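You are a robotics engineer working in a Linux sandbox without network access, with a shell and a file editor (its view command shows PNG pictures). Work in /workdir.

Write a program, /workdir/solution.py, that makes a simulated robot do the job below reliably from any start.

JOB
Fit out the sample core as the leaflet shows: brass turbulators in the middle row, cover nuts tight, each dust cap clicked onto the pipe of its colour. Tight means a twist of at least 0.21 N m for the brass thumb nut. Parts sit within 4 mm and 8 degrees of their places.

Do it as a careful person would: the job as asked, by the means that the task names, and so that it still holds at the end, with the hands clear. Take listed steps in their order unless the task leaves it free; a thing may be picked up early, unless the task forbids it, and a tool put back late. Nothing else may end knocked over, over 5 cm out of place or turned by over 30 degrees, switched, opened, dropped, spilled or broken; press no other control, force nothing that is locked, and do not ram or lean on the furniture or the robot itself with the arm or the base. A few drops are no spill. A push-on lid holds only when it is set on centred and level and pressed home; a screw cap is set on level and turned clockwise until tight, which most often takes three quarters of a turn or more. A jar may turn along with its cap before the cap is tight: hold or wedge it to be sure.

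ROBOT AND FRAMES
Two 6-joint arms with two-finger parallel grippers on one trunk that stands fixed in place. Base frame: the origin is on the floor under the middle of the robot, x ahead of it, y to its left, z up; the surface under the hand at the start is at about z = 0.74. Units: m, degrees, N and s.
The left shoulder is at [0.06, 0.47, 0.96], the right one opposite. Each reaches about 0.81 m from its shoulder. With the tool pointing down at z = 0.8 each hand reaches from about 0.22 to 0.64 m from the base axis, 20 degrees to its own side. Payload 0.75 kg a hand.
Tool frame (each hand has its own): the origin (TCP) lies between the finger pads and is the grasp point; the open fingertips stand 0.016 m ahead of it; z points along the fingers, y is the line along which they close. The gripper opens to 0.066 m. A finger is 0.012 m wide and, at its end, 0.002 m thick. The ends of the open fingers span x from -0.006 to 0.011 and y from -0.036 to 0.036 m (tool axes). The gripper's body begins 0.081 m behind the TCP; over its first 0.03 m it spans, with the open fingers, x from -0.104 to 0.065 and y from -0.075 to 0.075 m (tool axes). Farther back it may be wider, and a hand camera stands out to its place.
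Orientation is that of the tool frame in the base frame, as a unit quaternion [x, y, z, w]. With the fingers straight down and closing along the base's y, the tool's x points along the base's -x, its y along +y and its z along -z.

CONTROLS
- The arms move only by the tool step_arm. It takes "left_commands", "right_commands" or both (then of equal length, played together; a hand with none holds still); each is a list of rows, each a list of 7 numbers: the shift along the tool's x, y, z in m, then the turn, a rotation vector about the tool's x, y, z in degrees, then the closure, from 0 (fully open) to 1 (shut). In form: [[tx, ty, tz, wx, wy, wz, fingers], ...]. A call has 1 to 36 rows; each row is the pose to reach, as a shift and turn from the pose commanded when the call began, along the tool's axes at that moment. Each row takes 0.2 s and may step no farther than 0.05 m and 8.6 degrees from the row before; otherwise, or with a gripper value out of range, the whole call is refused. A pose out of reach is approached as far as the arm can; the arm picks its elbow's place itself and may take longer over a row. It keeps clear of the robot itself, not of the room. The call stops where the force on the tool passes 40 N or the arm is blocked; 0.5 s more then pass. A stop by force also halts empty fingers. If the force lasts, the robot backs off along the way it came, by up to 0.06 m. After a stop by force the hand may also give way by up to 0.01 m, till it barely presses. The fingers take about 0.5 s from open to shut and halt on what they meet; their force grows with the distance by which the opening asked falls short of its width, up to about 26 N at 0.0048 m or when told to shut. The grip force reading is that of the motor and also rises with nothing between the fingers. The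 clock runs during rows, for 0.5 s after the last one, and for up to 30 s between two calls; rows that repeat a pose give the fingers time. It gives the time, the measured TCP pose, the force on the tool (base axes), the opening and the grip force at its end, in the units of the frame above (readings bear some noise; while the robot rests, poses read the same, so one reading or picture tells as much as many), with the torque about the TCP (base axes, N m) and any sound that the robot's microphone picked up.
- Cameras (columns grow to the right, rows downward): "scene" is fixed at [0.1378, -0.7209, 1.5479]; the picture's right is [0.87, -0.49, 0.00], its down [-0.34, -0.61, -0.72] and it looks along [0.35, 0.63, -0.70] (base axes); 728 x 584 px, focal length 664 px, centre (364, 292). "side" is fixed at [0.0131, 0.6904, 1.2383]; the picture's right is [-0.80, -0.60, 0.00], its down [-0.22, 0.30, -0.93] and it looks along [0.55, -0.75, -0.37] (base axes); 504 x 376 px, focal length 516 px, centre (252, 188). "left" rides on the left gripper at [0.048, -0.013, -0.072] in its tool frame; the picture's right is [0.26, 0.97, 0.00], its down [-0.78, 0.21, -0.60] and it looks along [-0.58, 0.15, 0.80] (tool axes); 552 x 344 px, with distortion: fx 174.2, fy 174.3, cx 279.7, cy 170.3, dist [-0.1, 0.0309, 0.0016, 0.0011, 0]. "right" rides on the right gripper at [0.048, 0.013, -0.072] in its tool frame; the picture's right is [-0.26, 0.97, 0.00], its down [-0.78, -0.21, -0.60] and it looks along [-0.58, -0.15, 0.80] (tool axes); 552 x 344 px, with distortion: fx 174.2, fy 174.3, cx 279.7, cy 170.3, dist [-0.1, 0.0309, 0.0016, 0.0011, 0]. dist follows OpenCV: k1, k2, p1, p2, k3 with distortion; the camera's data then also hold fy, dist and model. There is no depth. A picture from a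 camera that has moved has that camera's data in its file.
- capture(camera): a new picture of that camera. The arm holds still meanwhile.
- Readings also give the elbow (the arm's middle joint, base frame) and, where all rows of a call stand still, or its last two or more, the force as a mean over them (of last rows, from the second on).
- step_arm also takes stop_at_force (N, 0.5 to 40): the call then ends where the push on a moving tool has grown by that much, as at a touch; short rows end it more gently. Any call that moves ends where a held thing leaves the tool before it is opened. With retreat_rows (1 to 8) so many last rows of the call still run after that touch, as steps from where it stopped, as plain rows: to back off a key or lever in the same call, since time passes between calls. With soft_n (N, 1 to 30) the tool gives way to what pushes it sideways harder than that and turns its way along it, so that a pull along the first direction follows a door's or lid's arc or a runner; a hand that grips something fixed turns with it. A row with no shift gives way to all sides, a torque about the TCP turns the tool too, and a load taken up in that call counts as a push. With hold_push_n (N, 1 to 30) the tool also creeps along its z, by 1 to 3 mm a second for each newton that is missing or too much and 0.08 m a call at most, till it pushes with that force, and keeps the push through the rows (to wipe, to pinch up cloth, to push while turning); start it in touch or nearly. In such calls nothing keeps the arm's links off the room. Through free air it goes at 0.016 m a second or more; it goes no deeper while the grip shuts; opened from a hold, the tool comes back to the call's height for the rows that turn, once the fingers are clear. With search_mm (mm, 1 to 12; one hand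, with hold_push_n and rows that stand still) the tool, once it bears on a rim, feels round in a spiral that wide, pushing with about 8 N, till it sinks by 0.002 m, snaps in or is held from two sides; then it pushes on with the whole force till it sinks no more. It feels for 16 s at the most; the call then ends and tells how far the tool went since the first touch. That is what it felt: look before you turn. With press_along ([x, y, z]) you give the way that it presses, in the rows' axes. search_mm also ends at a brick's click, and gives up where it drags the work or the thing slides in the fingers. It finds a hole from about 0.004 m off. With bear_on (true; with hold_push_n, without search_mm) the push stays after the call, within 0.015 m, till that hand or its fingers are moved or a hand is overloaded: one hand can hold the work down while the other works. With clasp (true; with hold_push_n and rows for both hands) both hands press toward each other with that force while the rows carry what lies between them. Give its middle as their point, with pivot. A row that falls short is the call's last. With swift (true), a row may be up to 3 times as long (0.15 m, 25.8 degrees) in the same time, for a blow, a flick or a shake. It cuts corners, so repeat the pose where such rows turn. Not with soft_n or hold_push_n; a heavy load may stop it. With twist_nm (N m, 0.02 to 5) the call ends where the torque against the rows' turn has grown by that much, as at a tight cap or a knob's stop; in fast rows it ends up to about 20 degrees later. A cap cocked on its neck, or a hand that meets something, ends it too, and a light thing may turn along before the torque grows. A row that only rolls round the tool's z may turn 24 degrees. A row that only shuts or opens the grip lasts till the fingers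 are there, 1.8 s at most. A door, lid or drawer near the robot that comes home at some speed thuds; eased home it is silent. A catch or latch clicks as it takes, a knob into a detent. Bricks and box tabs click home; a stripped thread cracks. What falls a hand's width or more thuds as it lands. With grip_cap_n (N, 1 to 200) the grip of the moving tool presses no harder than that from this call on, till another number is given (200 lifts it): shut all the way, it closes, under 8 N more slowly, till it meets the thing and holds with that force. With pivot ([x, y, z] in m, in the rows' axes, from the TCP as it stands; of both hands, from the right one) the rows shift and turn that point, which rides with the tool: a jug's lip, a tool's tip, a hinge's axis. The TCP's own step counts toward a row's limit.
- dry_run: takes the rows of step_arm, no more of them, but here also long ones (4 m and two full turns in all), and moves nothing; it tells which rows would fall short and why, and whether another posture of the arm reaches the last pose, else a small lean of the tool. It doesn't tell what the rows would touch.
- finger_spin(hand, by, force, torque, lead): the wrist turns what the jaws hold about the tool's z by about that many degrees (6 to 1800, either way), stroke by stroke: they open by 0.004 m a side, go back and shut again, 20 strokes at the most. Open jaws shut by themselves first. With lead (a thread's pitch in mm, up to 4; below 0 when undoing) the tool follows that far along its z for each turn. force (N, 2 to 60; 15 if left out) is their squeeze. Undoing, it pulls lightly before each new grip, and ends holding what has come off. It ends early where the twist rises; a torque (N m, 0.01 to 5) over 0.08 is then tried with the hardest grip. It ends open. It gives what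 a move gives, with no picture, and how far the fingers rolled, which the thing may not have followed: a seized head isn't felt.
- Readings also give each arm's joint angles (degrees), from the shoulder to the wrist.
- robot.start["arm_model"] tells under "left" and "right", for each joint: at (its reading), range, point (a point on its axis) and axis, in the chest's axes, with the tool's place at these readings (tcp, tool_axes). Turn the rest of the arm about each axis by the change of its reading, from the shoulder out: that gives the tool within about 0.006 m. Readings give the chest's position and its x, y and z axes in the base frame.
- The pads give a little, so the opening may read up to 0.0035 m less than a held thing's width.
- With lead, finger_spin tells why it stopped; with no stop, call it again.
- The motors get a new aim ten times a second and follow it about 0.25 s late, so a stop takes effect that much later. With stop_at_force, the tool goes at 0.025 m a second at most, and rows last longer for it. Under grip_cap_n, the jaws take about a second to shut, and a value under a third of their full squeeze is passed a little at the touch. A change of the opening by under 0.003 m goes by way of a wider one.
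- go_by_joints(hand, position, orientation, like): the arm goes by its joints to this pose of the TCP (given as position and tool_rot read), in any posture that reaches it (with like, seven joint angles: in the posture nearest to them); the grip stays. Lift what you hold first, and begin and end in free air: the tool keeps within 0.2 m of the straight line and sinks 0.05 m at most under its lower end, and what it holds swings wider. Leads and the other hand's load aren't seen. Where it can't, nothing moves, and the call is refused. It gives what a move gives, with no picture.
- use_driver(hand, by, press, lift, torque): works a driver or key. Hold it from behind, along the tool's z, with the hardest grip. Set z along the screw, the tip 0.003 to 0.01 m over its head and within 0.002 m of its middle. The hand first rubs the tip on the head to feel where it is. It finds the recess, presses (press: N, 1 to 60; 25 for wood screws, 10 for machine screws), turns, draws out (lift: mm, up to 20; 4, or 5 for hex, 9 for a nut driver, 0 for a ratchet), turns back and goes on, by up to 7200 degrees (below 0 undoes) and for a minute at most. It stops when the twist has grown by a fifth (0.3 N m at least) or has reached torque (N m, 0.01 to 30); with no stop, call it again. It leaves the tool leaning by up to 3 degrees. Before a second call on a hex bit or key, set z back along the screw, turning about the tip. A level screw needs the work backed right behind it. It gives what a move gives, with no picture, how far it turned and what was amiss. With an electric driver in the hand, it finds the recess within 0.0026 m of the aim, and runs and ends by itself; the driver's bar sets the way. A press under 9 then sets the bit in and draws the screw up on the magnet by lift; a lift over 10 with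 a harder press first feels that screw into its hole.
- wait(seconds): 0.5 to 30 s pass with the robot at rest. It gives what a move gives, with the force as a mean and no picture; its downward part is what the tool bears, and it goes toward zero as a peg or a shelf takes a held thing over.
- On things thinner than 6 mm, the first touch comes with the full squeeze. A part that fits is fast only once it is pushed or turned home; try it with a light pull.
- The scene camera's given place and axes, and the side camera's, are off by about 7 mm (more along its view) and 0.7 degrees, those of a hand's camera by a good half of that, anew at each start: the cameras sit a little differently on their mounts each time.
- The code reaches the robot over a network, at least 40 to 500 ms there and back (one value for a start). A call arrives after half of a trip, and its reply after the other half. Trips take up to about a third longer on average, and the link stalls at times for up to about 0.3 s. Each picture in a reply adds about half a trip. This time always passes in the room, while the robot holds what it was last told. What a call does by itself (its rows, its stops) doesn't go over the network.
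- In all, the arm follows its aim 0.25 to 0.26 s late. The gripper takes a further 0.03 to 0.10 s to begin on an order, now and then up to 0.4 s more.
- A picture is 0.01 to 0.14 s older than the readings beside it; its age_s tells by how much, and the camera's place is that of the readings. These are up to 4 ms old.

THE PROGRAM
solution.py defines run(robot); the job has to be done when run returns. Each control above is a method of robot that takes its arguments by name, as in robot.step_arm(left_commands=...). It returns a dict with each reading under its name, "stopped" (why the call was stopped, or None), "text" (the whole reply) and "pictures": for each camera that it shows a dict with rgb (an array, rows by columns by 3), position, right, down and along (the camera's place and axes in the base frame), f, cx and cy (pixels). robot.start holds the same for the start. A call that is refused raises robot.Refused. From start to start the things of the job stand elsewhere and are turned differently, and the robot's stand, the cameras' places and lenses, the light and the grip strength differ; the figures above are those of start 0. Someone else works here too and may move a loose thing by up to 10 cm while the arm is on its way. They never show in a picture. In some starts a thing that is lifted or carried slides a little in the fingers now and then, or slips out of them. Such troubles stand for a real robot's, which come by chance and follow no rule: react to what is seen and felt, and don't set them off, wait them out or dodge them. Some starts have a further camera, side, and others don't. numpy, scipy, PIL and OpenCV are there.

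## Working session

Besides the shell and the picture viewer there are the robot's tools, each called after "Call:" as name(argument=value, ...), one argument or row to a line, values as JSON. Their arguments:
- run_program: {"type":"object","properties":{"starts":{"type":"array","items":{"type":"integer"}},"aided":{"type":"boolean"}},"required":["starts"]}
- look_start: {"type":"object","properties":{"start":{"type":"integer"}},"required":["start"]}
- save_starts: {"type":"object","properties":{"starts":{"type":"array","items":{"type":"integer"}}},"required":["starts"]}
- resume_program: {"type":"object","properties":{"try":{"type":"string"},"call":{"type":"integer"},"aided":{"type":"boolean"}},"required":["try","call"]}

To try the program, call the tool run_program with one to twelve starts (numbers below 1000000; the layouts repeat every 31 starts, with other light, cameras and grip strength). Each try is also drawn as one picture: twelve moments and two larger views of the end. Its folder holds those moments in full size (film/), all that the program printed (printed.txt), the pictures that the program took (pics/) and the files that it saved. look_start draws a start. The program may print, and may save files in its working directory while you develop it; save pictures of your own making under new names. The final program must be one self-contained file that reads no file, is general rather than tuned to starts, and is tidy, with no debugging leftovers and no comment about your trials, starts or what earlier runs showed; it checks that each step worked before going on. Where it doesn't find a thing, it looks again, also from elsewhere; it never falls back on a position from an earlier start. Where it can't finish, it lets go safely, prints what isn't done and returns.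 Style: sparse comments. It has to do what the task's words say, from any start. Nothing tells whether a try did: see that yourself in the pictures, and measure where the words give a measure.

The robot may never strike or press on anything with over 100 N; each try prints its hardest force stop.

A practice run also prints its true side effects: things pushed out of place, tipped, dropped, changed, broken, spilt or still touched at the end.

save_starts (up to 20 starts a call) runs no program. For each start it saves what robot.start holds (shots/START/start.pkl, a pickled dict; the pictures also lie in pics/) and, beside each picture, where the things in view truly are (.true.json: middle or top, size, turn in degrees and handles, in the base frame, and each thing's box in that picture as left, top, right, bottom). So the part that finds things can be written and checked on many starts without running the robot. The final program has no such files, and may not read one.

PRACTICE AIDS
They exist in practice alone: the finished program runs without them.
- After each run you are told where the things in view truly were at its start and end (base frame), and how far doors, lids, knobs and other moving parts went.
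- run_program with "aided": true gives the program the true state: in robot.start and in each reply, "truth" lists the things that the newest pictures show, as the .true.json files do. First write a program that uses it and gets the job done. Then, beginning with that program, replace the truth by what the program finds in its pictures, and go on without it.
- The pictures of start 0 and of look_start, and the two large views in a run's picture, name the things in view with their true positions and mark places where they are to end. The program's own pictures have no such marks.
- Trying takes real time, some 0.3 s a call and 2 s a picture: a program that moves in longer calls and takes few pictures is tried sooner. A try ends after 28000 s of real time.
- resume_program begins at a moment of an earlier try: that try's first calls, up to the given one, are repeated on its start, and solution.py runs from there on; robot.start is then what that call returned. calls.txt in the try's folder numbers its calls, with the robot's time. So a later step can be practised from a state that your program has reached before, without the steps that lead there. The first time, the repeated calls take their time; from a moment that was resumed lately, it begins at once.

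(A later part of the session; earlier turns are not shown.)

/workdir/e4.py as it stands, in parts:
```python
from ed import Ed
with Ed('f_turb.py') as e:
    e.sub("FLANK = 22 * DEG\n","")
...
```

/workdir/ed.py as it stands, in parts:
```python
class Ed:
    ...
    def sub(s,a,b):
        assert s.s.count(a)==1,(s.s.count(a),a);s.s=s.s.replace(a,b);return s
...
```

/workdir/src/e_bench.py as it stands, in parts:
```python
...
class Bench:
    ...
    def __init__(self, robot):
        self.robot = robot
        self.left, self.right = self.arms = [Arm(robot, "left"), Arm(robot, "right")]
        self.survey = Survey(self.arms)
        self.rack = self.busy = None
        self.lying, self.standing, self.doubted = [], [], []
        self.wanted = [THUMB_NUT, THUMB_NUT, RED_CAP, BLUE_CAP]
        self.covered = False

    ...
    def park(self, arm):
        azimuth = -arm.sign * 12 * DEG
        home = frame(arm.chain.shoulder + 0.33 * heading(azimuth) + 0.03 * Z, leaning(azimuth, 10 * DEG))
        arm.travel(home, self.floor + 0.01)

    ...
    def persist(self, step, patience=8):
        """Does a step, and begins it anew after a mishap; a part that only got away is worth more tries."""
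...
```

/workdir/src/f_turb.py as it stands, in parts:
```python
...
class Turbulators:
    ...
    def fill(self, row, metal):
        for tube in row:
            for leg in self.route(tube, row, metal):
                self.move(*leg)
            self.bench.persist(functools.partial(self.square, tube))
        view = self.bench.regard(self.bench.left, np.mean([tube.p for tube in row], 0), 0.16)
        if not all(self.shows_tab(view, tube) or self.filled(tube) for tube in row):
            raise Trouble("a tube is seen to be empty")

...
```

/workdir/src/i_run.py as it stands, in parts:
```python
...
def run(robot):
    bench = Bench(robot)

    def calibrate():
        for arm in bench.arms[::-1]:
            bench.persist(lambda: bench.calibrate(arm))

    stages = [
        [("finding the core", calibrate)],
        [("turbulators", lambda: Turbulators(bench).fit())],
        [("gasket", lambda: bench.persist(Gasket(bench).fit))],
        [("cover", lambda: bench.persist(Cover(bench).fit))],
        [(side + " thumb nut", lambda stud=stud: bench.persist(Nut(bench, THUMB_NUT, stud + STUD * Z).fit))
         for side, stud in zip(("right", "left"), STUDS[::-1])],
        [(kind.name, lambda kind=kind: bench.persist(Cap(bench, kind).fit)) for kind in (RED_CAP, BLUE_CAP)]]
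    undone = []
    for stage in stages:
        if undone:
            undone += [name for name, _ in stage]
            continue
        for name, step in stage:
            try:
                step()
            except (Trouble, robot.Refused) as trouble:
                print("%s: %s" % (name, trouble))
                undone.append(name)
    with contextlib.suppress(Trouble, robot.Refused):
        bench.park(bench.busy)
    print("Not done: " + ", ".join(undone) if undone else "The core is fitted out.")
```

```bash
cd /workdir && cat ed.py && cat src/d_arm.py && cat x26.py x20.py x12.py harness.py
```

```text
class Ed:
    def __init__(s,p):s.p='/workdir/src/'+p;s.s=open(s.p).read()
    def sub(s,a,b):
        assert s.s.count(a)==1,(s.s.count(a),a);s.s=s.s.replace(a,b);return s
    def cut(s,a,b,new):
        i=s.s.index(a);j=s.s.index(b,i) if b else len(s.s);s.s=s.s[:i]+new+s.s[j:];return s
    def __enter__(s):return s
    def __exit__(s,t,*a):
        if t is None:open(s.p,'w').write(s.s)


# ---------------------------------------------------------------- arms

WRIST = 0.2
STRETCH = 0.593
OPEN = 0.066
LIFTABLE = 1.33
TRUNK = 0.179
FOREARM_ROLL = 125 * DEG
FRESH, FELT, KEPT = range(3)


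class Chain:
    """An arm's kinematics."""

    def __init__(self, model, chest):
        self.used = [i for i, axis in enumerate(model["axis"]) if norm(axis) > 0.5]
        self.at = np.radians(model["at"])[self.used]
        self.limits = np.radians(model["range"])[self.used]
        self.axes = unit(np.array(model["axis"])[self.used])
        self.points = np.array(model["point"])[self.used] + chest
        self.tcp = frame(chest + model["tcp"], squared_up(np.transpose(model["tool_axes"])))
        self.shoulder = self.points[1]

    def forward(self, q):
        T, axes, points = np.eye(4), [], []
        for axis, point, turn in zip(self.axes, self.points, q - self.at):
            axes.append(T[:3, :3] @ axis)
            points.append(put(T, point))
            R = rot(axis * turn)
            T = T @ frame(point - R @ point, R)
        return T @ self.tcp, np.array(axes), np.array(points)

    def misfit(self, T, q):
        now, axes, points = self.forward(q)
        return (np.r_[T[:3, 3] - now[:3, 3], rotvec(T[:3, :3] @ now[:3, :3].T)],
                np.vstack([np.cross(axes, now[:3, 3] - points).T, axes.T]))

    def inverse(self, T, q):
        for _ in range(60):
            miss, J = self.misfit(T, q)
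            if np.abs(miss).max() < 1e-6:
                return q
            step = np.linalg.solve(J.T @ J + 1e-7 * np.eye(6), J.T @ miss)
            q = q + step * min(1.0, 0.25 / np.abs(step).max())
        raise Trouble("a pose is out of reach")

    def toward(self, T, q, ease=0.1):
        """The next joint angles on a path; a nearly straight wrist gives up some turn rather than spin."""
        weight, rolls, start = sigmas(30, 1) ** 2, np.array([0, 0, 0, 1, 0, 1]), q
        for _ in range(30):
            miss, J = self.misfit(T, q)
            hold = rolls * max(0.0, ease - 0.4 * min(abs(q[4]), abs(start[4]))) ** 2 + 1e-7
            step = np.linalg.solve(J.T * weight @ J + np.diag(hold), J.T * weight @ miss + hold * (start - q))
            q = q + step * min(1.0, 0.25 / max(np.abs(step).max(), 1e-9))
            if np.abs(step).max() < 1e-6:
                break
        if norm(miss[:3]) > 2 * MM:
            raise Trouble("a pose is out of reach")
        return q

    def carry(self, q, wrist):
        """Brings the wrist to a point by the three great joints."""
        q = q.copy()
        for _ in range(12):
            now, axes, points = self.forward(q)
            at = put(now, -WRIST * Z)
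            if norm(wrist - at) < 1e-5:
                break
            step = np.linalg.solve(np.cross(axes[:3], at - points[:3]).T, wrist - at)
            q[:3] += step * min(1.0, 0.3 / np.abs(step).max())
        return q

    def posture(self, T):
        """The joint angles for a pose, with the elbow up and the forearm rolled least."""
        to, home = (put(P, -WRIST * Z) - self.shoulder for P in (T, self.tcp))
        if norm(to) > STRETCH + 0.009:
            raise Trouble("a pose is out of reach")
        q = self.at.copy()
        q[0] += wrap(np.arctan2(to[1], to[0]) - np.arctan2(home[1], home[0])) * self.axes[0, 2]
        q = self.carry(q, self.shoulder + to)
        q[3:] = 0, 0.7, 0
        q = wrap(self.inverse(T, q))
        return wrap(q * (1, 1, 1, 1, -1, 1) + np.array([0, 0, 0, np.pi, 0, np.pi])) if abs(q[3]) > FOREARM_ROLL else q


def steps_to(length, step):
    n = int(np.ceil(length / step)) if length > MM else 0
    return [length * (k + 1) / n for k in range(n)]


def between(A, B, t):
    """A pose on the way from A to B; the wrist goes straight, so it stays within reach."""
    R = A[:3, :3] @ rot(t * rotvec(A[:3, :3].T @ B[:3, :3]))
    return frame((1 - t) * put(A, -WRIST * Z) + t * put(B, -WRIST * Z) + WRIST * R[:, 2], R)


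def apart(A, B, shift, turn):
    """How many steps of this shift and turn lie between two poses."""
    d = untwist(inv(A) @ B)
    return max(norm(d[:3]) / shift, norm(d[3:]) / turn)


class Arm:
    """One arm, moved in true poses: the joints' offsets, their sag and their friction are made up for."""

    DEAD = np.array([0.012, 0.02, 0.025, 0.05, 0.05, 0.08]) * DEG
    GIVE = np.array([0.22, 0.19, 0.15, 0.7, 0.7, 4.0]) * DEG

    def __init__(self, robot, side):
        self.robot, self.side = robot, side
        self.sign = 1 if side == "left" else -1
        self.chain = Chain(robot.start["arm_model"][side], np.round(robot.start["chest position"], 2))
        self.offset, self.way, self.extra = np.zeros((3, 6))
        self.closure = self.weight = self.width = 0.0
        self.heard, self.source = "", None
        cloud = hand_cloud(OPEN, self.sign)[0]
        self.hull, self.load, self.stopped = cloud[ConvexHull(cloud).vertices], np.zeros((0, 3)), None
        self.note(robot.wait(seconds=1.0))
        view = View(robot.capture(camera=side)["pictures"][side])
        self.mount = self.mount_read = inv(self.chain.forward(self.q)[0]) @ view.read
        self.swing_to(self.q)

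    def note(self, reply):
        self.reply = reply
        read = frame(reply[self.side + "_position"], Rotation.from_quat(reply[self.side + "_tool_rot"]).as_matrix())
        self.q = self.chain.inverse(read, np.radians(reply[self.side + "_joint angles"])[self.chain.used])
        self.opening = reply[self.side + "_opening"]
        self.force = np.array(reply[self.side + "_force"])
        self.listen(reply)

    def listen(self, reply):
        self.heard += "".join(line for line in reply["text"].splitlines() if line.startswith("heard"))

    @property
    def tool(self):
        return self.chain.forward(self.q + self.offset)[0]

    def bearing(self, p):
        d = p - self.chain.shoulder
        return np.arctan2(d[1], d[0])

    def stretch(self, T):
        return norm(put(T, -WRIST * Z) - self.chain.shoulder)

    def links(self, T):
        """The elbow and the wrist in a pose, from the shoulder."""
        wrist = put(T, -WRIST * Z) - self.chain.shoulder
        up = np.arcsin(wrist[2] / norm(wrist)) + np.arccos(min(norm(wrist) / 0.606, 1))
        return 0.303 * (np.cos(up) * unit(wrist * (X + Y)) + np.sin(up) * Z), wrist

    def strain(self, T):
        """How awkward a pose is for the arm: stretched, cramped, near the trunk, or with the wrist straight or wound up."""
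        elbow, wrist = self.links(T)
        pitch = unit(np.cross(wrist - elbow, T[:3, 2]))
        pitch *= 1 if pitch @ unit(np.cross(Z, wrist)) > np.cos(FOREARM_ROLL) else -1
        bend, roll = np.degrees(np.arccos(np.clip([unit(wrist - elbow) @ T[:3, 2], pitch @ T[:3, 1]], -1, 1)))
        slope = np.degrees(np.arcsin(elbow[2] / norm(elbow)))
        room = (self.hull @ T[0, :3]).min() + T[0, 3] - TRUNK
        if norm(wrist) > STRETCH or slope < 14 or room < 0 or bend > 116 or roll > 165:
            return np.inf
        excess = ((norm(wrist) - 0.55) / 0.02, (0.28 - norm(wrist)) / 0.04, (24 - bend) / 6, (bend - 85) / 10,
                  (roll - 140) / 12, (20 - slope) / 4, (0.02 - room) / 0.01)
        return float(np.sum(np.maximum(excess, 0) ** 2))

    def bowed(self, T):
        """Whether the wrist bends downward in a pose; to bend it upward, the forearm has to roll over."""
        elbow, wrist = self.links(T)
        return np.cross(wrist - elbow, T[:3, 2]) @ np.cross(Z, wrist) > 0

    def burden(self, T, weight=None):
        """The moment on the shoulder in kg m. Not far past LIFTABLE it holds the arm but cannot raise it."""
        reaches = [norm(p[:2]) for p in (*self.links(T), T[:3, 3] - self.chain.shoulder)]
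        return np.dot(reaches, (1.14, 1.18, 0.48 + (self.weight if weight is None else weight)))

    def hoisted(self, T, height):
        """A pose raised by the elbow alone."""
        elbow, wrist = self.links(T)
        out = np.sqrt(norm(wrist - elbow) ** 2 - ((wrist - elbow)[2] + height) ** 2) - norm((wrist - elbow)[:2])
        return shifted(T, height * Z + out * unit(wrist * (X + Y)))

    def crowding(self, T, opening, blocks):
        """How close the hand comes to things in a pose."""
        P, room = hand_cloud(round(opening, 3), self.sign)
        share = (gaps(put(T, P), blocks) / room).min()
        return np.inf if share < 0.3 else 9 * max(1 - share, 0) ** 2

    def effort(self, T, opening, blocks):
        cost = max(self.strain(T), self.strain(shifted(T, 0.06 * Z)))
        return cost + self.crowding(T, opening, blocks) if cost < 25 else np.inf

    def face(self, p, grip, blocks, opening_of, cost_of=lambda azimuth: 0, lift=0.06):
        """The cheapest azimuth for a grip on an upright thing at a point: cost and azimuth."""
        options = []
        for turn in np.arange(-110, 111, 5) * DEG:
            azimuth = self.bearing(p) + turn
            T = flat(p, azimuth) @ grip
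            cost = cost_of(azimuth) + (turn / (70 * DEG)) ** 2 + max(self.strain(T), self.strain(shifted(T, lift * Z)))
            options.append((cost, azimuth, T))
        best = (np.inf, None)
        for cost, azimuth, T in sorted(options, key=lambda option: option[0]):
            if cost >= best[0]:
                break
            best = min(best, (cost + self.crowding(T, opening_of(azimuth), blocks), azimuth), key=lambda o: o[0])
        return best

    def look(self):
        reply = self.robot.capture(camera=self.side)
        self.listen(reply)
        view = View(reply["pictures"][self.side])
        view.q = self.q = self.chain.inverse(view.read @ inv(self.mount_read), self.q)
        view.pose = self.tool @ self.mount
        for side in (-1, 1):
            for hull in FINGER_HULLS:
                view.hide(put(inv(self.mount), filled(finger_points(self.opening, side, hull))))
        return view

    def joints(self, poses, start=None, ease=0.1):
        path = [self.q if start is None else start]
        for T in poses:
            q = self.chain.toward(T, path[-1] + self.offset, ease) - self.offset
            if np.any(np.abs(q - self.chain.limits.mean(1)) > np.ptp(self.chain.limits, axis=1) / 2 - 2 * DEG):
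                raise Trouble("a joint would pass its limit")
            path.append(q)
        return path[1:]

    def swing_to(self, aim):
        """Goes by the joints; this also makes the motors' aim known again."""
        T, like = self.chain.forward(aim)[0], np.zeros(7)
        like[self.chain.used] = np.degrees(aim)
        self.note(self.robot.go_by_joints(hand=self.side, position=T[:3, 3].tolist(), like=like.tolist(),
                                          orientation=Rotation.from_matrix(T[:3, :3]).as_quat().tolist()))
        self.aim = aim

    def send(self, aims, closure=None, **options):
        """Plays the motors' aims, with more rows wherever a step is too long."""
        self.closure = self.closure if closure is None else float(np.clip(closure, 0, 1))
        steps, last = [], self.aim
        for aim in aims:
            n = 1 + int(apart(self.chain.forward(last)[0], self.chain.forward(aim)[0], 0.044, 7.8 * DEG))
            steps += [last + (aim - last) * (k + 1) / n for k in range(n)]
            last = aim
        for first in range(0, len(steps), 36):
            poses, back = [self.chain.forward(q)[0] for q in steps[first:first + 36]], inv(self.chain.forward(self.aim)[0])
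            rows = [(untwist(back @ T) / sigmas(1, DEG)).tolist() + [self.closure] for T in poses]
            self.note(self.robot.step_arm(**{self.side + "_commands": rows}, **options))
            self.stopped = self.reply["stopped"]
            if self.stopped:
                self.swing_to(self.q + self.lag(self.q)[0])
                break
            self.aim = self.chain.inverse(poses[-1], self.q)
        if len(self.load) and ("left the tool" in (self.stopped or "") or not self.spans(self.width)):
            raise Slipped("a part slipped from the %s hand" % self.side)

    def spans(self, width):
        """Whether the shut fingers have something of about this width between them."""
        return self.opening > 0.25 * MM and abs(self.opening - width) < 6 * MM

    def lag(self, q):
        """How far each motor trails its aim by the weight it bears, and by friction against the way it turns."""
        T = self.chain.forward(q)[0]
        out, load = norm(self.links(T)[1][:2]), self.weight * norm((T[:3, 3] - self.chain.shoulder)[:2])
        return (np.array([0, 0.26 - 3.69 * out - 2.4 * load, -0.35 - 1.2 * load, 0, -0.3 - load, 0]) * DEG,
                np.array([0.13, 0.22 + 1.65 * out + 0.6 * load, 0.25, 0.08, 0.08, 0.08]) * DEG)

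    def give(self, q, force):
        """How far past its place each soft joint is to be aimed for the pads to press down with a force."""
        T, axes, points = self.chain.forward(q + self.offset)
        return -force * self.GIVE * np.cross(axes, put(T, PAD) - points)[:, 2]

    def follow(self, path, closure=None, hold=2, lag=FRESH, press=0.0, **options):
        """Goes through the joint angles; each motor is aimed ahead by its lag: as reckoned, as felt now, or as before."""
        if lag != KEPT:
            sag, band = self.lag(self.q)
            self.extra = (self.aim - self.q - sag - self.way * band) * (lag == FELT)
        at, aim, aims = self.q, self.aim, []
        for last, goal in zip([self.q] + path, path):
            brisk = max(0.7, 14 * (1.47 - self.burden(self.chain.forward(last)[0]))) * DEG
            n = 1 + int(max(last[1] - goal[1], 0) / brisk)
            for q in np.linspace(last, goal, n + 1)[1:]:
                moves = np.abs(q - at) > self.DEAD
                self.way = np.where(moves, np.sign(q - at), self.way)
                sag, band = self.lag(q)
                aim = np.where(moves, q + sag + self.extra + self.way * band + self.give(q, press), aim)
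                at = np.where(moves, q, at)
                aims.append(aim)
        self.send(aims + [aim] * hold, closure, **options)

    def go(self, *goals, pace=0.035, **options):
        """Goes straight by way of the goals."""
        poses, last = [], self.tool
        for goal in goals:
            n = 1 + int(apart(last, goal, pace, min(7.5 * DEG, pace / 0.2)))
            poses += [between(last, goal, (k + 1) / n) for k in range(n)]
            last = goal
        self.follow(self.joints(poses), **options)

    def creep(self, shift, pace=0.006, hold=1, **options):
        """Shifts the tool a little, with the motors' lag taken as it is now."""
        self.go(shifted(self.tool, shift), pace=pace, hold=hold, lag=FELT, **options)

    def push(self, force):
        """Presses down where the tool is."""
        (sag, band), give = self.lag(self.q), self.give(self.q, force)
        self.way = np.clip(give / band, -1, 1)
        aim = self.q + sag + self.way * band + give
        self.send([(self.aim + aim) / 2, aim, aim])

    def settle(self, point, target, heights, within=0.5 * MM, tries=3):
        """Lowers a point of the tool onto the vertical through a target, step by step."""
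        for height in heights:
            self.creep((target + height * Z - put(self.tool, point)) * (0.75, 0.75, 0.85))
        for _ in range(tries):
            miss = target + heights[-1] * Z - put(self.tool, point)
            if norm(miss[:2]) < within and miss[2] > -1.5 * MM:
                break
            self.creep(0.75 * np.r_[miss[:2], min(miss[2], -0.4 * MM)])
        return put(self.tool, point) - target

    def dock(self, goal, points, heights, within=0.5 * MM, tries=4):
        """Lowers the tool toward a pose, step by step, until these points of it lie over their places."""
        for n, height in enumerate(list(heights) + [heights[-1]] * tries):
            miss = put(goal, points) + height * Z - put(self.tool, points)
            rise = miss[:, 2].mean()
            if n >= len(heights) and np.linalg.norm(miss[:, :2], axis=1).max() < within and rise > -1.5 * MM:
                break
            step = between(self.tool, shifted(goal, (height - max(rise + 0.4 * MM, 0)) * Z), 0.8)
            if self.weight and self.burden(step) > LIFTABLE:
                step = shifted(step, min(0.0, 0.55 * (self.joints([step])[0] - self.q)[1]) * Z)
            self.go(step, pace=0.006, hold=1, lag=FELT)
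        return put(self.tool, points) - put(goal, points)

    def lowest(self, T):
        return put(T, np.vstack([self.hull, self.load]))[:, 2].min()

    def travel(self, goal, floor, opening=None):
        """Rises, crosses by the joints with the hand and its load above a floor, and sinks to the goal."""
        closure = None if opening is None else 1 - opening / OPEN
        here, last = self.tool, self.chain.posture(goal) - self.offset
        rise = self.joints([shifted(here, h * Z) for h in steps_to(floor - self.lowest(here), 0.03)], None, 0.25)
        sink = self.joints([shifted(goal, h * Z) for h in steps_to(floor - self.lowest(goal), 0.025)], last, 0.25)
        start, (end, *sink) = (rise or [self.q])[-1], sink[::-1] + [last]
        n = 1 + int(max(np.abs((end - start) / np.radians([5, 6, 8, 12, 8, 12]))))
        cross = []
        for q in np.linspace(start, end, n + 1)[1:] + self.offset:
            T = self.chain.forward(q)[0]
            cross.append(self.chain.carry(q, put(T, -WRIST * Z) + max(0.0, floor - self.lowest(T)) * Z) - self.offset)
        if rise and closure is not None:
            self.follow(rise, hold=0)
            rise = []
        self.follow(rise + cross + sink, closure)
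        if self.stopped:
            raise Trouble("the %s arm was stopped on its way" % self.side)

    def grip(self, opening, rows=2, **options):
        self.send([self.aim] * rows, 1 - opening / OPEN, **options)

    def take(self, T, points, width):
        """Shuts the fingers on a part at T, and gives its pose in the tool's frame."""
        self.grip(0, rows=5)
        if not self.spans(width):
            raise Slipped("the %s hand missed a part" % self.side)
        held = inv(self.tool) @ T
        self.load, self.width, self.source = put(held, points), width, self.tool
        return held

    def let_go(self, opening, rise=0.0):
        self.load, self.weight = self.load[:0], 0.0
        self.grip(opening, rows=3)
        if rise:
            self.go(shifted(self.tool, rise * Z), pace=0.012)


class Survey:
    """Finds the core's place, the joints' offsets and the cameras' mounts from sightings of core and fingers."""

    def __init__(self, arms):
        self.arms = arms
        self.core = None
        self.sightings = []
        self.mounts = {arm: np.zeros(6) for arm in arms}

    def add(self, arm, q, fit):
        """A sighting of the core, or of the fingers where q is None."""
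        weight = np.linalg.inv(0.3 * fit.cov + np.diag(sigmas(0.25 * MM, 0.1 * DEG) ** 2))
        self.sightings.append((arm, q, fit.T, weight))
        for _ in range(3 if len(self.sightings) < 30 else 1):
            self.improve()

    def improve(self):
        sigma = np.r_[1, 1, 0.1 * MM, 1, np.tile(np.r_[np.array([1.5, 1, 1, 3, 3, 4]) * DEG,
                                                         2.5 * MM, 2.5 * MM, 4.5 * MM, [0.4 * DEG] * 3], 2)]
        state = np.concatenate([[0, 0, 0 if self.core is None else self.core[2, 3] - SHEET, 0]]
                               + [np.r_[arm.offset, self.mounts[arm]] for arm in self.arms])
        H, g = np.diag(sigma ** -2.0), -state / sigma ** 2
        for arm, q, seen, weight in self.sightings:
            J, at = np.zeros((6, len(state))), 4 + 12 * self.arms.index(arm)
            T = inv(arm.mount)
            if q is not None:
                tool, axes, points = arm.chain.forward(q + arm.offset)
                T = T @ inv(tool) @ self.core
                back = self.core[:3, :3].T
                J[:3, :3], J[5, 3] = back, 1
                J[:, at:at + 6] = -np.vstack([back @ np.cross(axes, self.core[:3, 3] - points).T, back @ axes.T])
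            back = T[:3, :3].T
            J[:3, at + 6:at + 9] = J[3:, at + 9:at + 12] = -back
            J[:3, at + 9:at + 12] = -back @ np.cross(np.eye(3), T[:3, 3]).T
            miss = untwist(inv(seen) @ T)
            trust = 1 / (1 + miss @ weight @ miss / 50) if len(self.sightings) > 14 else 1
            H += trust * J.T @ weight @ J
            g -= trust * J.T @ weight @ miss
        step = np.linalg.solve(H, g)
        if self.core is not None:
            self.core = flat(self.core[:3, 3] + step[:3], yaw_of(self.core) + step[3])
        for arm, d in zip(self.arms, step[4:].reshape(-1, 12)):
            arm.offset = arm.offset + d[:6]
            self.mounts[arm] = self.mounts[arm] + d[6:]
            arm.mount = arm.mount_read @ twist(self.mounts[arm])
def _tdbg(s,*a):
    if len(a)==2:
        hole,off=a
        _LOG[-1].update(hole=hole.p,yaw=hole.yaw,along=s.along)
        PR('SQUARE',s.tubes.index(hole),'off %.1f'%(off/DEG),'clear %.2f'%max(_CL[-3:]),'true',[('%.1f'%(wrap(t[1]*DEG-s.along,np.pi)/DEG),t[2],np.round(np.array(t[0][:2])-hole.p[:2]*1e3,1).tolist(),t[0][2]) for t in TY(s.bench.robot,hole.p)])
    else:
        arm,goal,cant=a
        PR('PINCH',arm.side,'cant %.0f lean %.0f'%(cant/DEG,np.degrees(np.arcsin(abs(goal[1,2])))),'miss',(put(arm.tool,PINCH)-put(goal,PINCH))*1e3,'turn %.1f'%(wrap(np.arctan2(arm.tool[1,1],arm.tool[0,1])-s.along+TURN/4,np.pi)/DEG),'op %.1f asked %.1f'%(arm.opening*1e3,(1-arm.closure)*66),'grip',arm.reply[arm.side+'_gripper_force'])
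Turbulators.dbg=_tdbg
def TY(rb,p):
    return [(np.round(np.array(t['centre'])*1e3).astype(int).tolist(),t['yaw'],t['tilt']) for t in (rb.truth or []) if 'turb' in t['name'] and norm(np.array(t['centre'][:2])-p[:2])<.02]
def ODD(rb):
    return [(t['name'][:11],np.round(np.array(t['centre'])*1e3).astype(int).tolist(),t['yaw'],t['tilt']) for t in (rb.truth or []) if t['tilt']>3]
_mv=Turbulators.carry
def mv(s,arm,a,b,*plan):
    H=s.slots+s.tubes;PR('MOVE',arm.side,H.index(a),H.index(b)-12,a.metal,np.array(plan)/DEG,'skew %.0f'%(wrap(plan[1]-a.yaw,np.pi)/DEG));_mv(s,arm,a,b,*plan)
Turbulators.carry=mv
_tih=Turbulators.in_hand
def tih(s,arm,held,d):
    h=_tih(s,arm,held,d);PR('BLADE',None if h is None else (put(inv(held)@h,-BLADE*Z)+BLADE*Z)*1e3,'%.2f'%_CL[-1],'op %.1f'%(arm.opening*1e3),ODD(arm.robot));_LOG[-1].update(held=held);return h
Turbulators.in_hand=tih
_CL=[];_match=match
def match(*a):
    r=_match(*a);_CL.append(r[1]);return r
_st=Turbulators.shows_tab
def st(s,v,hole,around=12):
    n=len(_CL);r=_st(s,v,hole,around);PR('TAB',(s.slots+s.tubes).index(hole)-12,r,'%.2f'%max(_CL[n:]));return r
Turbulators.shows_tab=st
_ps=Bench.persist
def ps(s,step,*a):
    r=_ps(s,step,*a)
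    if getattr(step,'__name__','')=='fit':PR('DONE',type(step.__self__).__name__,'t',s.busy.reply['time_s'],ODD(s.robot))
    return r
Bench.persist=ps
_print=print
def print(*a,**k):
    _print(*a,**k)
    if not k:PR('PRINT',*a)
_full=run
run=_wrap(run)
def TR(rb,name='nut'):
    return [(np.round(np.array(t['centre'])*1e3).astype(int).tolist(),t['yaw'],t['tilt']) for t in (rb.truth or []) if name in t['name']]
_pi=Plate.pose_in
def pi(s,v,ex):
    n=len(_FT);r=_pi(s,v,ex);f=max(_FT[n:],key=lambda f:2*f.count-f.shown.sum());_LOG[-1].update(seen=f.T,name=s.name,pose=v.pose,ex=ex,rtool=s.arm.tool,rop=s.arm.opening)
    W=inv(s.bench.core)@v.pose@f.T
    PR('INHAND',s.name,r is not None,untwist(inv(ex)@v.pose@f.T)/sigmas(MM,DEG),f.count,'%.2f'%f.share,'holes',(put(W,s.holes)-STUDS-(STUD-s.hollow)*Z).ravel()*1e3,'op %.1f'%(s.arm.opening*1e3),TR(s.bench.robot,'header '+s.name));return r
Plate.pose_in=pi
_FT=[];_refine=refine
def refine(*a,**k):
    f=_refine(*a,**k);_FT.append(f);return f
_pl=Plate.plan
def pl(s):
    g=_pl(s);PR('PLAN',s.name,untwist(s.T)/sigmas(MM,DEG),g[:3,3]*1e3,'lean %.0f az %.0f'%(np.degrees(np.arccos(-g[2,2])),np.degrees(np.arctan2(-g[0,1],g[1,1]))),'draw',s.drawn_in(s.T@g));return g
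Plate.plan=pl
_appears=appears
def appears(v,m,T,*a):
    r=_appears(v,m,T,*a);PR('APPEARS',None if r is None else untwist(inv(T)@r)/sigmas(MM,DEG),_FT[-1].count,'%.2f'%_FT[-1].share);_LOG[-1].update(app=(getattr(m,'__name__',''),_FT[-1].T));return r
_fp=Fitting.pick
def fp(s,arm,p,az,lean):
    PR('PICK',s.kind.name,arm.side,p.p*1e3,'t%d yaw %.0f lean %.0f az %.0f'%(p.turns,p.yaw/DEG,lean/DEG,az/DEG));_fp(s,arm,p,az,lean)
Fitting.pick=fp
_fh=Fitting.hover
def fh(s,g):
    h=s.held;v=_fh(s,g);_LOG[-1].update(held=s.held,name=s.kind.name);PR('HOVER',g[:3,3]*1e3,untwist(inv(h)@s.held)/sigmas(MM,DEG),[(f.count,round(f.share,2)) for f in _FT[-2:]]);return v
Fitting.hover=fh
_pd=Fitting.put_down
def pd(s,p,az,lean):
    PR('PUT',p.p*1e3,'t%d yaw %.0f lean %.0f az %.0f'%(p.turns,wrap(p.yaw)/DEG,lean/DEG,az/DEG));_pd(s,p,az,lean)
Fitting.put_down=pd
_sg=Loose.sight
def sg(s,v,lead):
    r=_sg(s,v,lead);_LOG[-1].setdefault('sights',[]).append((s.kind.name,s.p,s.yaw,s.turns))
    PR('SIGHT',s.kind.name,s.p[:2]*1e3,'d %.2f'%norm(v.pose[:3,3]-s.p),np.array([2*f.count-f.shown.sum() for f in _FT[-10:]]),r and 't%d yaw %.0f %s'%(r.turns,r.yaw/DEG,(r.p-s.p)[:2]*1e3),[t for t in TR(_BENCH[-1].robot,s.kind.name.split()[-1]) if norm(np.array(t[0][:2])-s.p[:2]*1e3)<30]);return r
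Loose.sight=sg
_fhd=Bench.free_hand
def fhd(s):
    import sys;PR('TROUBLE',repr(sys.exc_info()[1]));_fhd(s)
Bench.free_hand=fhd
_fa=Fitting.approach
def fa(s,az):
    _fa(s,az);s.dbg('docked')
Fitting.approach=fa
def fn(s,w):
    a=s.arm;r=a.reply
    if w=='gripped':return
    if a.robot.truth is not None and (not w.startswith('stroke') or (s.turned or 0)>2000*DEG):a.look()
    if w.startswith('stroke') and s.turned<2000*DEG and 'True' not in w:return
    PR('NOTE',w,(put(a.tool@s.held,-s.kind.height*Z)-s.top)*1e3,'op %.1f'%(a.opening*1e3),'Fo',np.round(a.force),'M',r[a.side+'_moment'],'lag',(a.aim-a.q)[3:]/DEG,[t for t in TR(a.robot,s.kind.name.split()[-1]) if t[0][2]>790 and abs(t[0][1]-s.top[1]*1e3)<40])
Fitting.dbg=fn


# ---- development harness
import pickle as _pk, time as _tm, traceback as _tb
np.set_printoptions(precision=2, suppress=True, linewidth=220)
_F = open('log.txt', 'w'); _LOG = []; _MV = []; _N = [0]
def PR(*a): print('[%d]' % _N[0], *a, file=_F, flush=True)
class _Rb:
    def __init__(s, r): s.r = r; s.start = r.start; s.Refused = r.Refused; s.truth = r.start.get('truth')
    def __getattr__(s, k):
        f = getattr(s.r, k)
        def call(**kw):
            r = f(**kw); _N[0] += 1
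            if r.get('truth'): s.truth = r['truth']
            if k != 'capture':
                ex = [l for l in r['text'].split('\n') if l and not l.startswith(('time_s', 'left_', 'right_', 'chest', 'left joints', 'right joints', 'truth', 'stops so far'))]
                if ex or r['stopped']: PR('   >>', k, r['stopped'], str(ex)[:500])
            return r
        return call
_look = Arm.look
def _l(s, *a, **k):
    v = _look(s, *a, **k)
    _LOG.append(dict(n=_N[0], side=s.side, rgb=v.rgb, read=v.read, pose=v.pose, q=v.q, tool=s.tool, mount=s.mount, opening=s.opening, f=v.f, c=v.c, dist=v.dist, truth=getattr(s.robot, 'truth', None)))
    return v
Arm.look = _l
def _rec(s, q0, what, o=''):
    r = s.reply
    _MV.append(dict(n=_N[0], side=s.side, q0=q0, q=s.q, aim=s.aim, way=s.way.copy(), F=s.force, M=r[s.side + '_moment'], rows=what, op=s.opening, t=r['time_s']))
    PR('  mv', s.side[0], what, s.tool[:3, 3] * 1e3, 'q', np.round(s.q / DEG), 'lag', (s.aim - s.q) / DEG, 'F', s.force, 'M', r[s.side + '_moment'], 'op %.1f %.1f' % (s.opening * 1e3, r[s.side + '_gripper_force']), 't', r['time_s'], o or '')
_send, _swing = Arm.send, Arm.swing_to
def _s(s, aims, closure=None, **o):
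    q0 = s.q; r = _send(s, aims, closure, **o); _rec(s, q0, len(aims), o); return r
def _sw(s, aim):
    q0 = s.q; r = _swing(s, aim); _rec(s, q0, 0); return r
Arm.send, Arm.swing_to = _s, _sw
_BENCH = []
_binit = Bench.__init__
def _bi(s, *a): _binit(s, *a); _BENCH.append(s)
Bench.__init__ = _bi
def _wrap(body):
    def run(robot):
        try: body(_Rb(robot))
        except Exception: PR(_tb.format_exc()); print(_tb.format_exc().strip().split("\n")[-1])
        b = _BENCH[-1]
        for e in _LOG: e.pop('rgb')
        _pk.dump(dict(pics=_LOG, moves=_MV, core=b.core, arms={a.side: dict(offset=a.offset, mount=a.mount) for a in b.arms}), open('log.pkl', 'wb'))
    return run
```

```bash
cd /workdir && rm -rf src_bak8 && cp -r src src_bak8 && python - <<'E'
from ed import Ed
with Ed('f_turb.py') as e:
    e.sub('''            self.bench.persist(functools.partial(self.square, tube))
''','''            if not self.bench.persist(functools.partial(self.square, tube)):
                self.bench.flaws.append("turning a %s tab along its row" % metal)
''')
with Ed('e_bench.py') as e:
    e.sub("self.lying, self.standing, self.doubted = [], [], []","self.lying, self.standing, self.doubted, self.flaws = [], [], [], []")
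with Ed('i_run.py') as e:
    e.sub('''        bench.park(bench.busy)
''','''        bench.park(bench.busy)
    undone += bench.flaws
''')
E
./mk.sh x12.py x20.py x26.py && grep -n "flaws" solution.py; cat src/g_plates.py
```

```text
1104:        self.lying, self.standing, self.doubted, self.flaws = [], [], [], []
1588:                self.bench.flaws.append("turning a %s tab along its row" % metal)
2247:    undone += bench.flaws


# ---------------------------------------------------------------- gasket and cover

LYING = np.array([1, 1, 0.3, 0.1, 0.1, 1])
YAWS = np.arange(-90, 90, 4) * DEG


def tip_grip(point, azimuth, lean, depth):
    """The tool's pose with the pads over a point and the fingertips this far below it."""
    return flat(point - (depth + TIP_GAP) * Z, azimuth) @ tab_grip(lean)


def likeness(R, misses):
    """The cost of a grip for being like those that have failed."""
    return sum(3 * np.exp(-(norm(R - miss) / 0.6) ** 2) for miss in misses)


class Plate:
    """A part that the right hand sets over the two studs while the left one watches.

    Its frame is in its top face, with the holes on y.
    """

    def __init__(self, bench):
        self.bench, self.arm = bench, bench.right
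        self.T = self.held = self.trim = None
        self.whereabouts, self.unmoved, self.misses = put(bench.core, self.near), False, []
        self.holes = np.array(STUDS) - self.thick * Z
        self.underside = np.array([(x, y, -self.thick) for x in np.linspace(-0.061, 0.061, 9)
                                   for y in np.linspace(-0.1, 0.1, 15)])

    def lying_in(self, view, centre):
        places = scan(view, self.model, centre, (0.2, 0.2), YAWS, keep=3)
        fits = [refine(view, self.model, inv(view.pose) @ T, sigmas(4 * MM, 2 * DEG) * LYING) for T in places]
        return max(fits, key=lambda fit: fit.score)

    def fallen_in(self, view, centre):
        """The best fit for a part that may have come to lean on something."""
        fits = []
        for height in (0.0, 0.03, 0.07):
            for place in scan(view, self.model, centre + height * Z, (0.1, 0.1), YAWS, 8 * MM, keep=2):
                T = search(view, self.model, inv(view.pose) @ place, np.diag(sigmas(0.012, 9 * DEG)), 5 * MM)
                T = search(view, self.model, T, np.diag(sigmas(4 * MM, 3 * DEG)), 2 * MM)
                fits.append(refine(view, self.model, T, sigmas(0.01, 8 * DEG)))
        return max(fits, key=lambda fit: fit.score)

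    def find(self):
        centre = np.r_[self.whereabouts[:2], self.rest]
        for shift, distance in ((0, 0.26), (-0.08 * Y, 0.3), (0.08 * Y, 0.3), (-0.08 * X, 0.33), (0.08 * X, 0.33)):
            view = self.bench.regard(self.arm, centre + shift, distance)
            fit = level = self.lying_in(view, centre)
            if self.held is not None:
                fit = max(level, self.fallen_in(view, centre), key=lambda fit: fit.score + 30 * (fit is level))
            if fit.count > 90 and fit.share > 0.68:
                T = view.pose @ fit.T
                T = (flat([*T[:2, 3], self.rest], yaw_of(T)) if fit is level else T) @ flat(0, np.pi * (T[0, 0] < 0))
                self.unmoved = self.T is not None and apart(self.T, T, 4 * MM, 3 * DEG) < 1
                self.T, self.whereabouts = T, T[:3, 3]
                return
        raise Trouble("the %s is not in sight" % self.name)

    def drawn_in(self, T):
        """The shift toward the shoulder after which the arm can raise the part."""
        inward = -heading(self.arm.bearing(T[:3, 3]))
        return next(s * inward for s in np.arange(0, 0.4, 0.01)
                    if self.arm.burden(shifted(T, s * inward), self.weight) < LIFTABLE or not self.weight)

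    def plan(self):
        arm, place = self.arm, self.bench.core @ frame(self.seat * Z)
        options = [(np.inf, None)]
        for cost, grip in self.grips():
            T = self.T @ grip
            cost += arm.strain(T) + arm.strain(shifted(place @ grip, (STUD + 0.012) * Z))
            if cost < np.inf:
                near = shifted(T, self.drawn_in(T))
                cost += arm.strain(near) + 0.3 * arm.strain(shifted(near, 0.1 * Z)) + apart(T, near, 0.05, 1)
                options.append((cost + likeness(grip[:3, :3], self.misses), grip))
        cost, grip = min(options, key=lambda option: option[0])
        if cost == np.inf:
            raise Trouble("the %s is out of reach" % self.name)
        return grip

    def draw_in(self):
        """Slides the held part nearer, along a free lane; to get there, the elbow lifts it aside."""
        arm, blocks, lanes = self.arm, self.bench.all_blocks(), []
        shift = self.drawn_in(arm.tool)
        for turn in np.arange(0, -45, -3) * DEG:
            swing = flat(arm.chain.shoulder, turn) @ frame(-arm.chain.shoulder)
            swept = [put(swing @ shifted(self.T, t * shift), self.underside) for t in np.linspace(0 if turn else 0.3, 1, 6)]
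            lanes.append((min(gaps(np.vstack(swept) + 9 * MM * Z, blocks).min(), 7 * MM) + 0.002 * turn, turn, swing))
        _, turn, swing = max(lanes, key=lambda lane: lane[0])
        down = arm.tool
        if turn:
            arm.weight, up = self.weight, arm.hoisted(down, 0.028)
            arm.go(up, pace=0.006)
            arm.follow([arm.q - t * np.eye(6)[0] for t in steps_to(-turn, 2 * DEG)], lag=KEPT)
            arm.weight = 0.0
            arm.go(swing @ down, pace=0.005)
        arm.go(swing @ shifted(down, shift), pace=0.008)
        arm.source = arm.tool

    def lookout(self, grip):
        """The left hand's pose that has the core in view and leaves room for the right one."""
        left, core = self.bench.left, self.bench.core
        carried = np.vstack([put(grip, hand_cloud(OPEN, self.arm.sign)[0]), self.underside * (X + Y)])
        taken = KDTree(np.vstack([put(core, carried) + height * Z for height in (0.03, 0.06, 0.09)]))
        options = [(left.strain(T) + distance / 0.02 + ((lean - 33) / 12) ** 2 + (swing / 25) ** 2, T)
                   for distance in np.arange(0.2, 0.37, 0.02) for swing in range(-40, 21, 10) for lean in range(21, 52, 6)
                   for T in [viewpoint(core[:3, 3] + 0.02 * Z, distance, left.bearing(core[:3, 3]) + swing * DEG, lean * DEG)]]
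        for cost, T in sorted(options, key=lambda option: option[0]):
            if cost < np.inf and taken.query(put(T, hand_cloud(OPEN, left.sign)[0]))[0].min() > 0.035:
                return T
        raise Trouble("there is no room to watch the %s" % self.name)

    def keep_watch(self, grip):
        """Posts the left hand, and ties its pictures to what the part is to lie on."""
        left, base = self.bench.left, self.bench.core @ frame((self.seat - self.thick) * Z)
        left.travel(self.lookout(grip), self.bench.floor, OPEN)
        seen = appears(left.look(), self.base_model, base)
        self.trim = np.eye(4) if seen is None else base @ inv(seen)

    def watch(self):
        view, hand = self.bench.left.look(), hand_cloud(round(self.arm.opening, 3), self.arm.sign)[0]
        view.pose = self.trim @ view.pose
        for piece in (hand[hand[:, 2] > -0.06], hand[hand[:, 2] < -0.05]):
            view.hide(put(inv(view.pose) @ self.arm.tool, piece), 2)
        return view

    def pick(self, grip):
        arm = self.arm
        arm.travel(shifted(self.T @ grip, 0.05 * Z), self.bench.floor, self.width + 0.016)
        T = appears(arm.look(), self.model, self.T)
        if T is not None:
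            self.T = T if tilt_of(self.T) > DEG else levelled(T)
        elif not self.unmoved:
            raise Slipped("the %s has moved" % self.name)
        arm.dock(self.T @ grip, [PINCH], np.array([30, 16, 6, 0]) * MM, 0.8 * MM, 2)
        self.held = arm.take(self.T, self.underside, self.width)
        if norm(self.drawn_in(arm.tool)):
            self.draw_in()
        arm.weight = self.weight
        arm.go(shifted(arm.tool, 0.05 * Z), pace=0.01)

    def pose_in(self, view, expected):
        """Where a picture shows the part; None if it is not about where it is expected."""
        T, sigma = inv(view.pose) @ expected, sigmas(2 * MM, 1.5 * DEG)
        starts = [T] + [search(view, self.held_model, T, np.diag(k * sigma), 1.5 * MM, 400) for k in (1, 2)]
        fit = max((refine(view, self.held_model, start, 2 * sigma, (3, 2, 1.5)) for start in starts),
                  key=lambda fit: fit.score)
        return view.pose @ fit.T if fit.count > 50 and fit.share > 0.55 else None

    def track(self, view):
        """Notes how the part lies in the fingers now."""
        seen = self.pose_in(view, self.arm.tool @ self.held)
        if seen is not None:
            self.held = inv(self.arm.tool) @ seen

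    def depth_of(self, T):
        """How far the higher of the two holes has come down its stud."""
        return STUD - put(inv(self.bench.core) @ T, self.holes)[:, 2].max() - self.hollow

    def depth(self):
        self.track(self.watch())
        return self.depth_of(self.arm.tool @ self.held)

    def at_depth(self, depth, wobble=np.eye(4)):
        return self.bench.core @ frame((STUD + self.thick - self.hollow - depth) * Z) @ wobble @ inv(self.held)

    def thread(self):
        """Lowers the part over the studs, circling lightly and ever wider while it rests on them."""
        arm = self.arm
        for heights, within in ((np.arange(self.hollow + 13 * MM, 8 * MM, -5 * MM), MM), ((6 * MM, 4 * MM), 0.6 * MM),
                                ((2.5 * MM,), 0.5 * MM)):
            self.track(self.watch())
            arm.dock(self.at_depth(0), put(self.held, self.holes), heights, within, 2)
        turns = np.linspace(0, 4 * np.pi, 21)
        for n, radius in enumerate(np.array([0, 2, 3, 4, 2.5, 5, 3.5, 6, 4.5, 7]) * MM):
            depth = (5 + min(n, 0.5 * n + 1)) * MM
            arm.go(*[self.at_depth(depth, flat(size * heading(a + n), 5 * size * np.sin((1.5 + n % 2) * a)))
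                     for a, size in zip(turns, radius * np.sin(turns / 4) ** 2) if radius or not a], pace=0.003, lag=KEPT)
            if self.depth() > 3 * MM:
                arm.go(self.at_depth(self.release), pace=0.004, lag=KEPT)
                if self.depth() > 6.5 * MM:
                    return

    def is_down(self, places):
        """Whether the part is seen at one of these places, with both holes well down their studs."""
        view = self.watch()
        return any(T is not None and self.depth_of(T) > 10 * MM and apart(T, place, 4 * MM, 3 * DEG) < 1
                   for place in places for T in [self.pose_in(view, place)])

    def set_on(self):
        arm = self.arm
        self.track(arm.look())
        over = self.at_depth(-0.02 - self.hollow)
        arm.travel(shifted(over, 0.01 * Z - 0.2 * Y - 0.03 * X), arm.lowest(over))
        arm.go(shifted(over, -2 * MM * heading(arm.bearing(over[:3, 3]))), pace=0.025)
        self.thread()
        places = (self.bench.core @ frame(self.seat * Z), arm.tool @ self.held)
        arm.let_go(self.width + 0.007, 0.05)
        if not self.is_down(places):
            self.bench.park(arm)
            if not self.is_down(places):
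                raise Trouble("the %s has not come down on its seat" % self.name)

    def fit(self):
        self.bench.find_rounds()
        self.find()
        grip = self.plan()
        try:
            self.keep_watch(grip)
            self.pick(grip)
            self.set_on()
        except Slipped:
            if len(self.arm.load):
                self.whereabouts = put(self.arm.tool, self.held[:3, 3])
            raise
        except Trouble:
            self.misses.append(grip[:3, :3])
            raise
        finally:
            self.bench.park(self.bench.left)


class Gasket(Plate):
    name, near, rest, weight = "gasket", np.array([-0.09, -0.28, 0]), TABLE + STAND + GASKET, 0.0
    thick = seat = GASKET
    width = HALF_SHEET[1] - HALF_WINDOW[1]
    model = held_model = staticmethod(gasket_model)
    base_model = staticmethod(core_model)
    hollow, release = 0.0, 15 * MM

    def grips(self):
        for along in np.array([0, -12, -24, -36]) * MM:
            for lean in np.arange(0, 53, 3) * DEG:
                yield ((along / 0.03) ** 2 + (lean / (40 * DEG)) ** 2,
                       tip_grip(np.array([along, self.width / 2 - HALF_SHEET[1], 0]), 0, lean, 7 * MM))

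    def fit(self):
        super().fit()
        self.bench.standing.append(block(self.T, (0.069, 0.057), -GASKET))


class Cover(Plate):
    name, near, rest, weight = "cover", np.array([0.12, -0.28, 0]), TABLE + COVER, 0.45
    thick, seat = COVER, GASKET + COVER
    width = 2 * NOZZLE_RADIUS
    model = staticmethod(cover_model)
    held_model = staticmethod(functools.partial(cover_model, hue=ANY))
    base_model = staticmethod(gasket_model)
    hollow, release = 20.5 * MM, 14 * MM

    def grips(self):
        for azimuth in np.arange(-10, 81, 5) * DEG:
            for lean in np.arange(15, 59, 3) * DEG:
                yield (lean / (40 * DEG)) ** 2, tip_grip(5 * MM * heading(azimuth) * np.sin(lean), azimuth, lean, -5 * MM)

    def fit(self):
        super().fit()
        top = self.bench.core @ frame(self.seat * Z)
        self.bench.standing += [block(top, HALF_COVER, 0), block(top, (0, 0), NOZZLE, NOZZLE_RADIUS)]
        self.bench.covered = True
```

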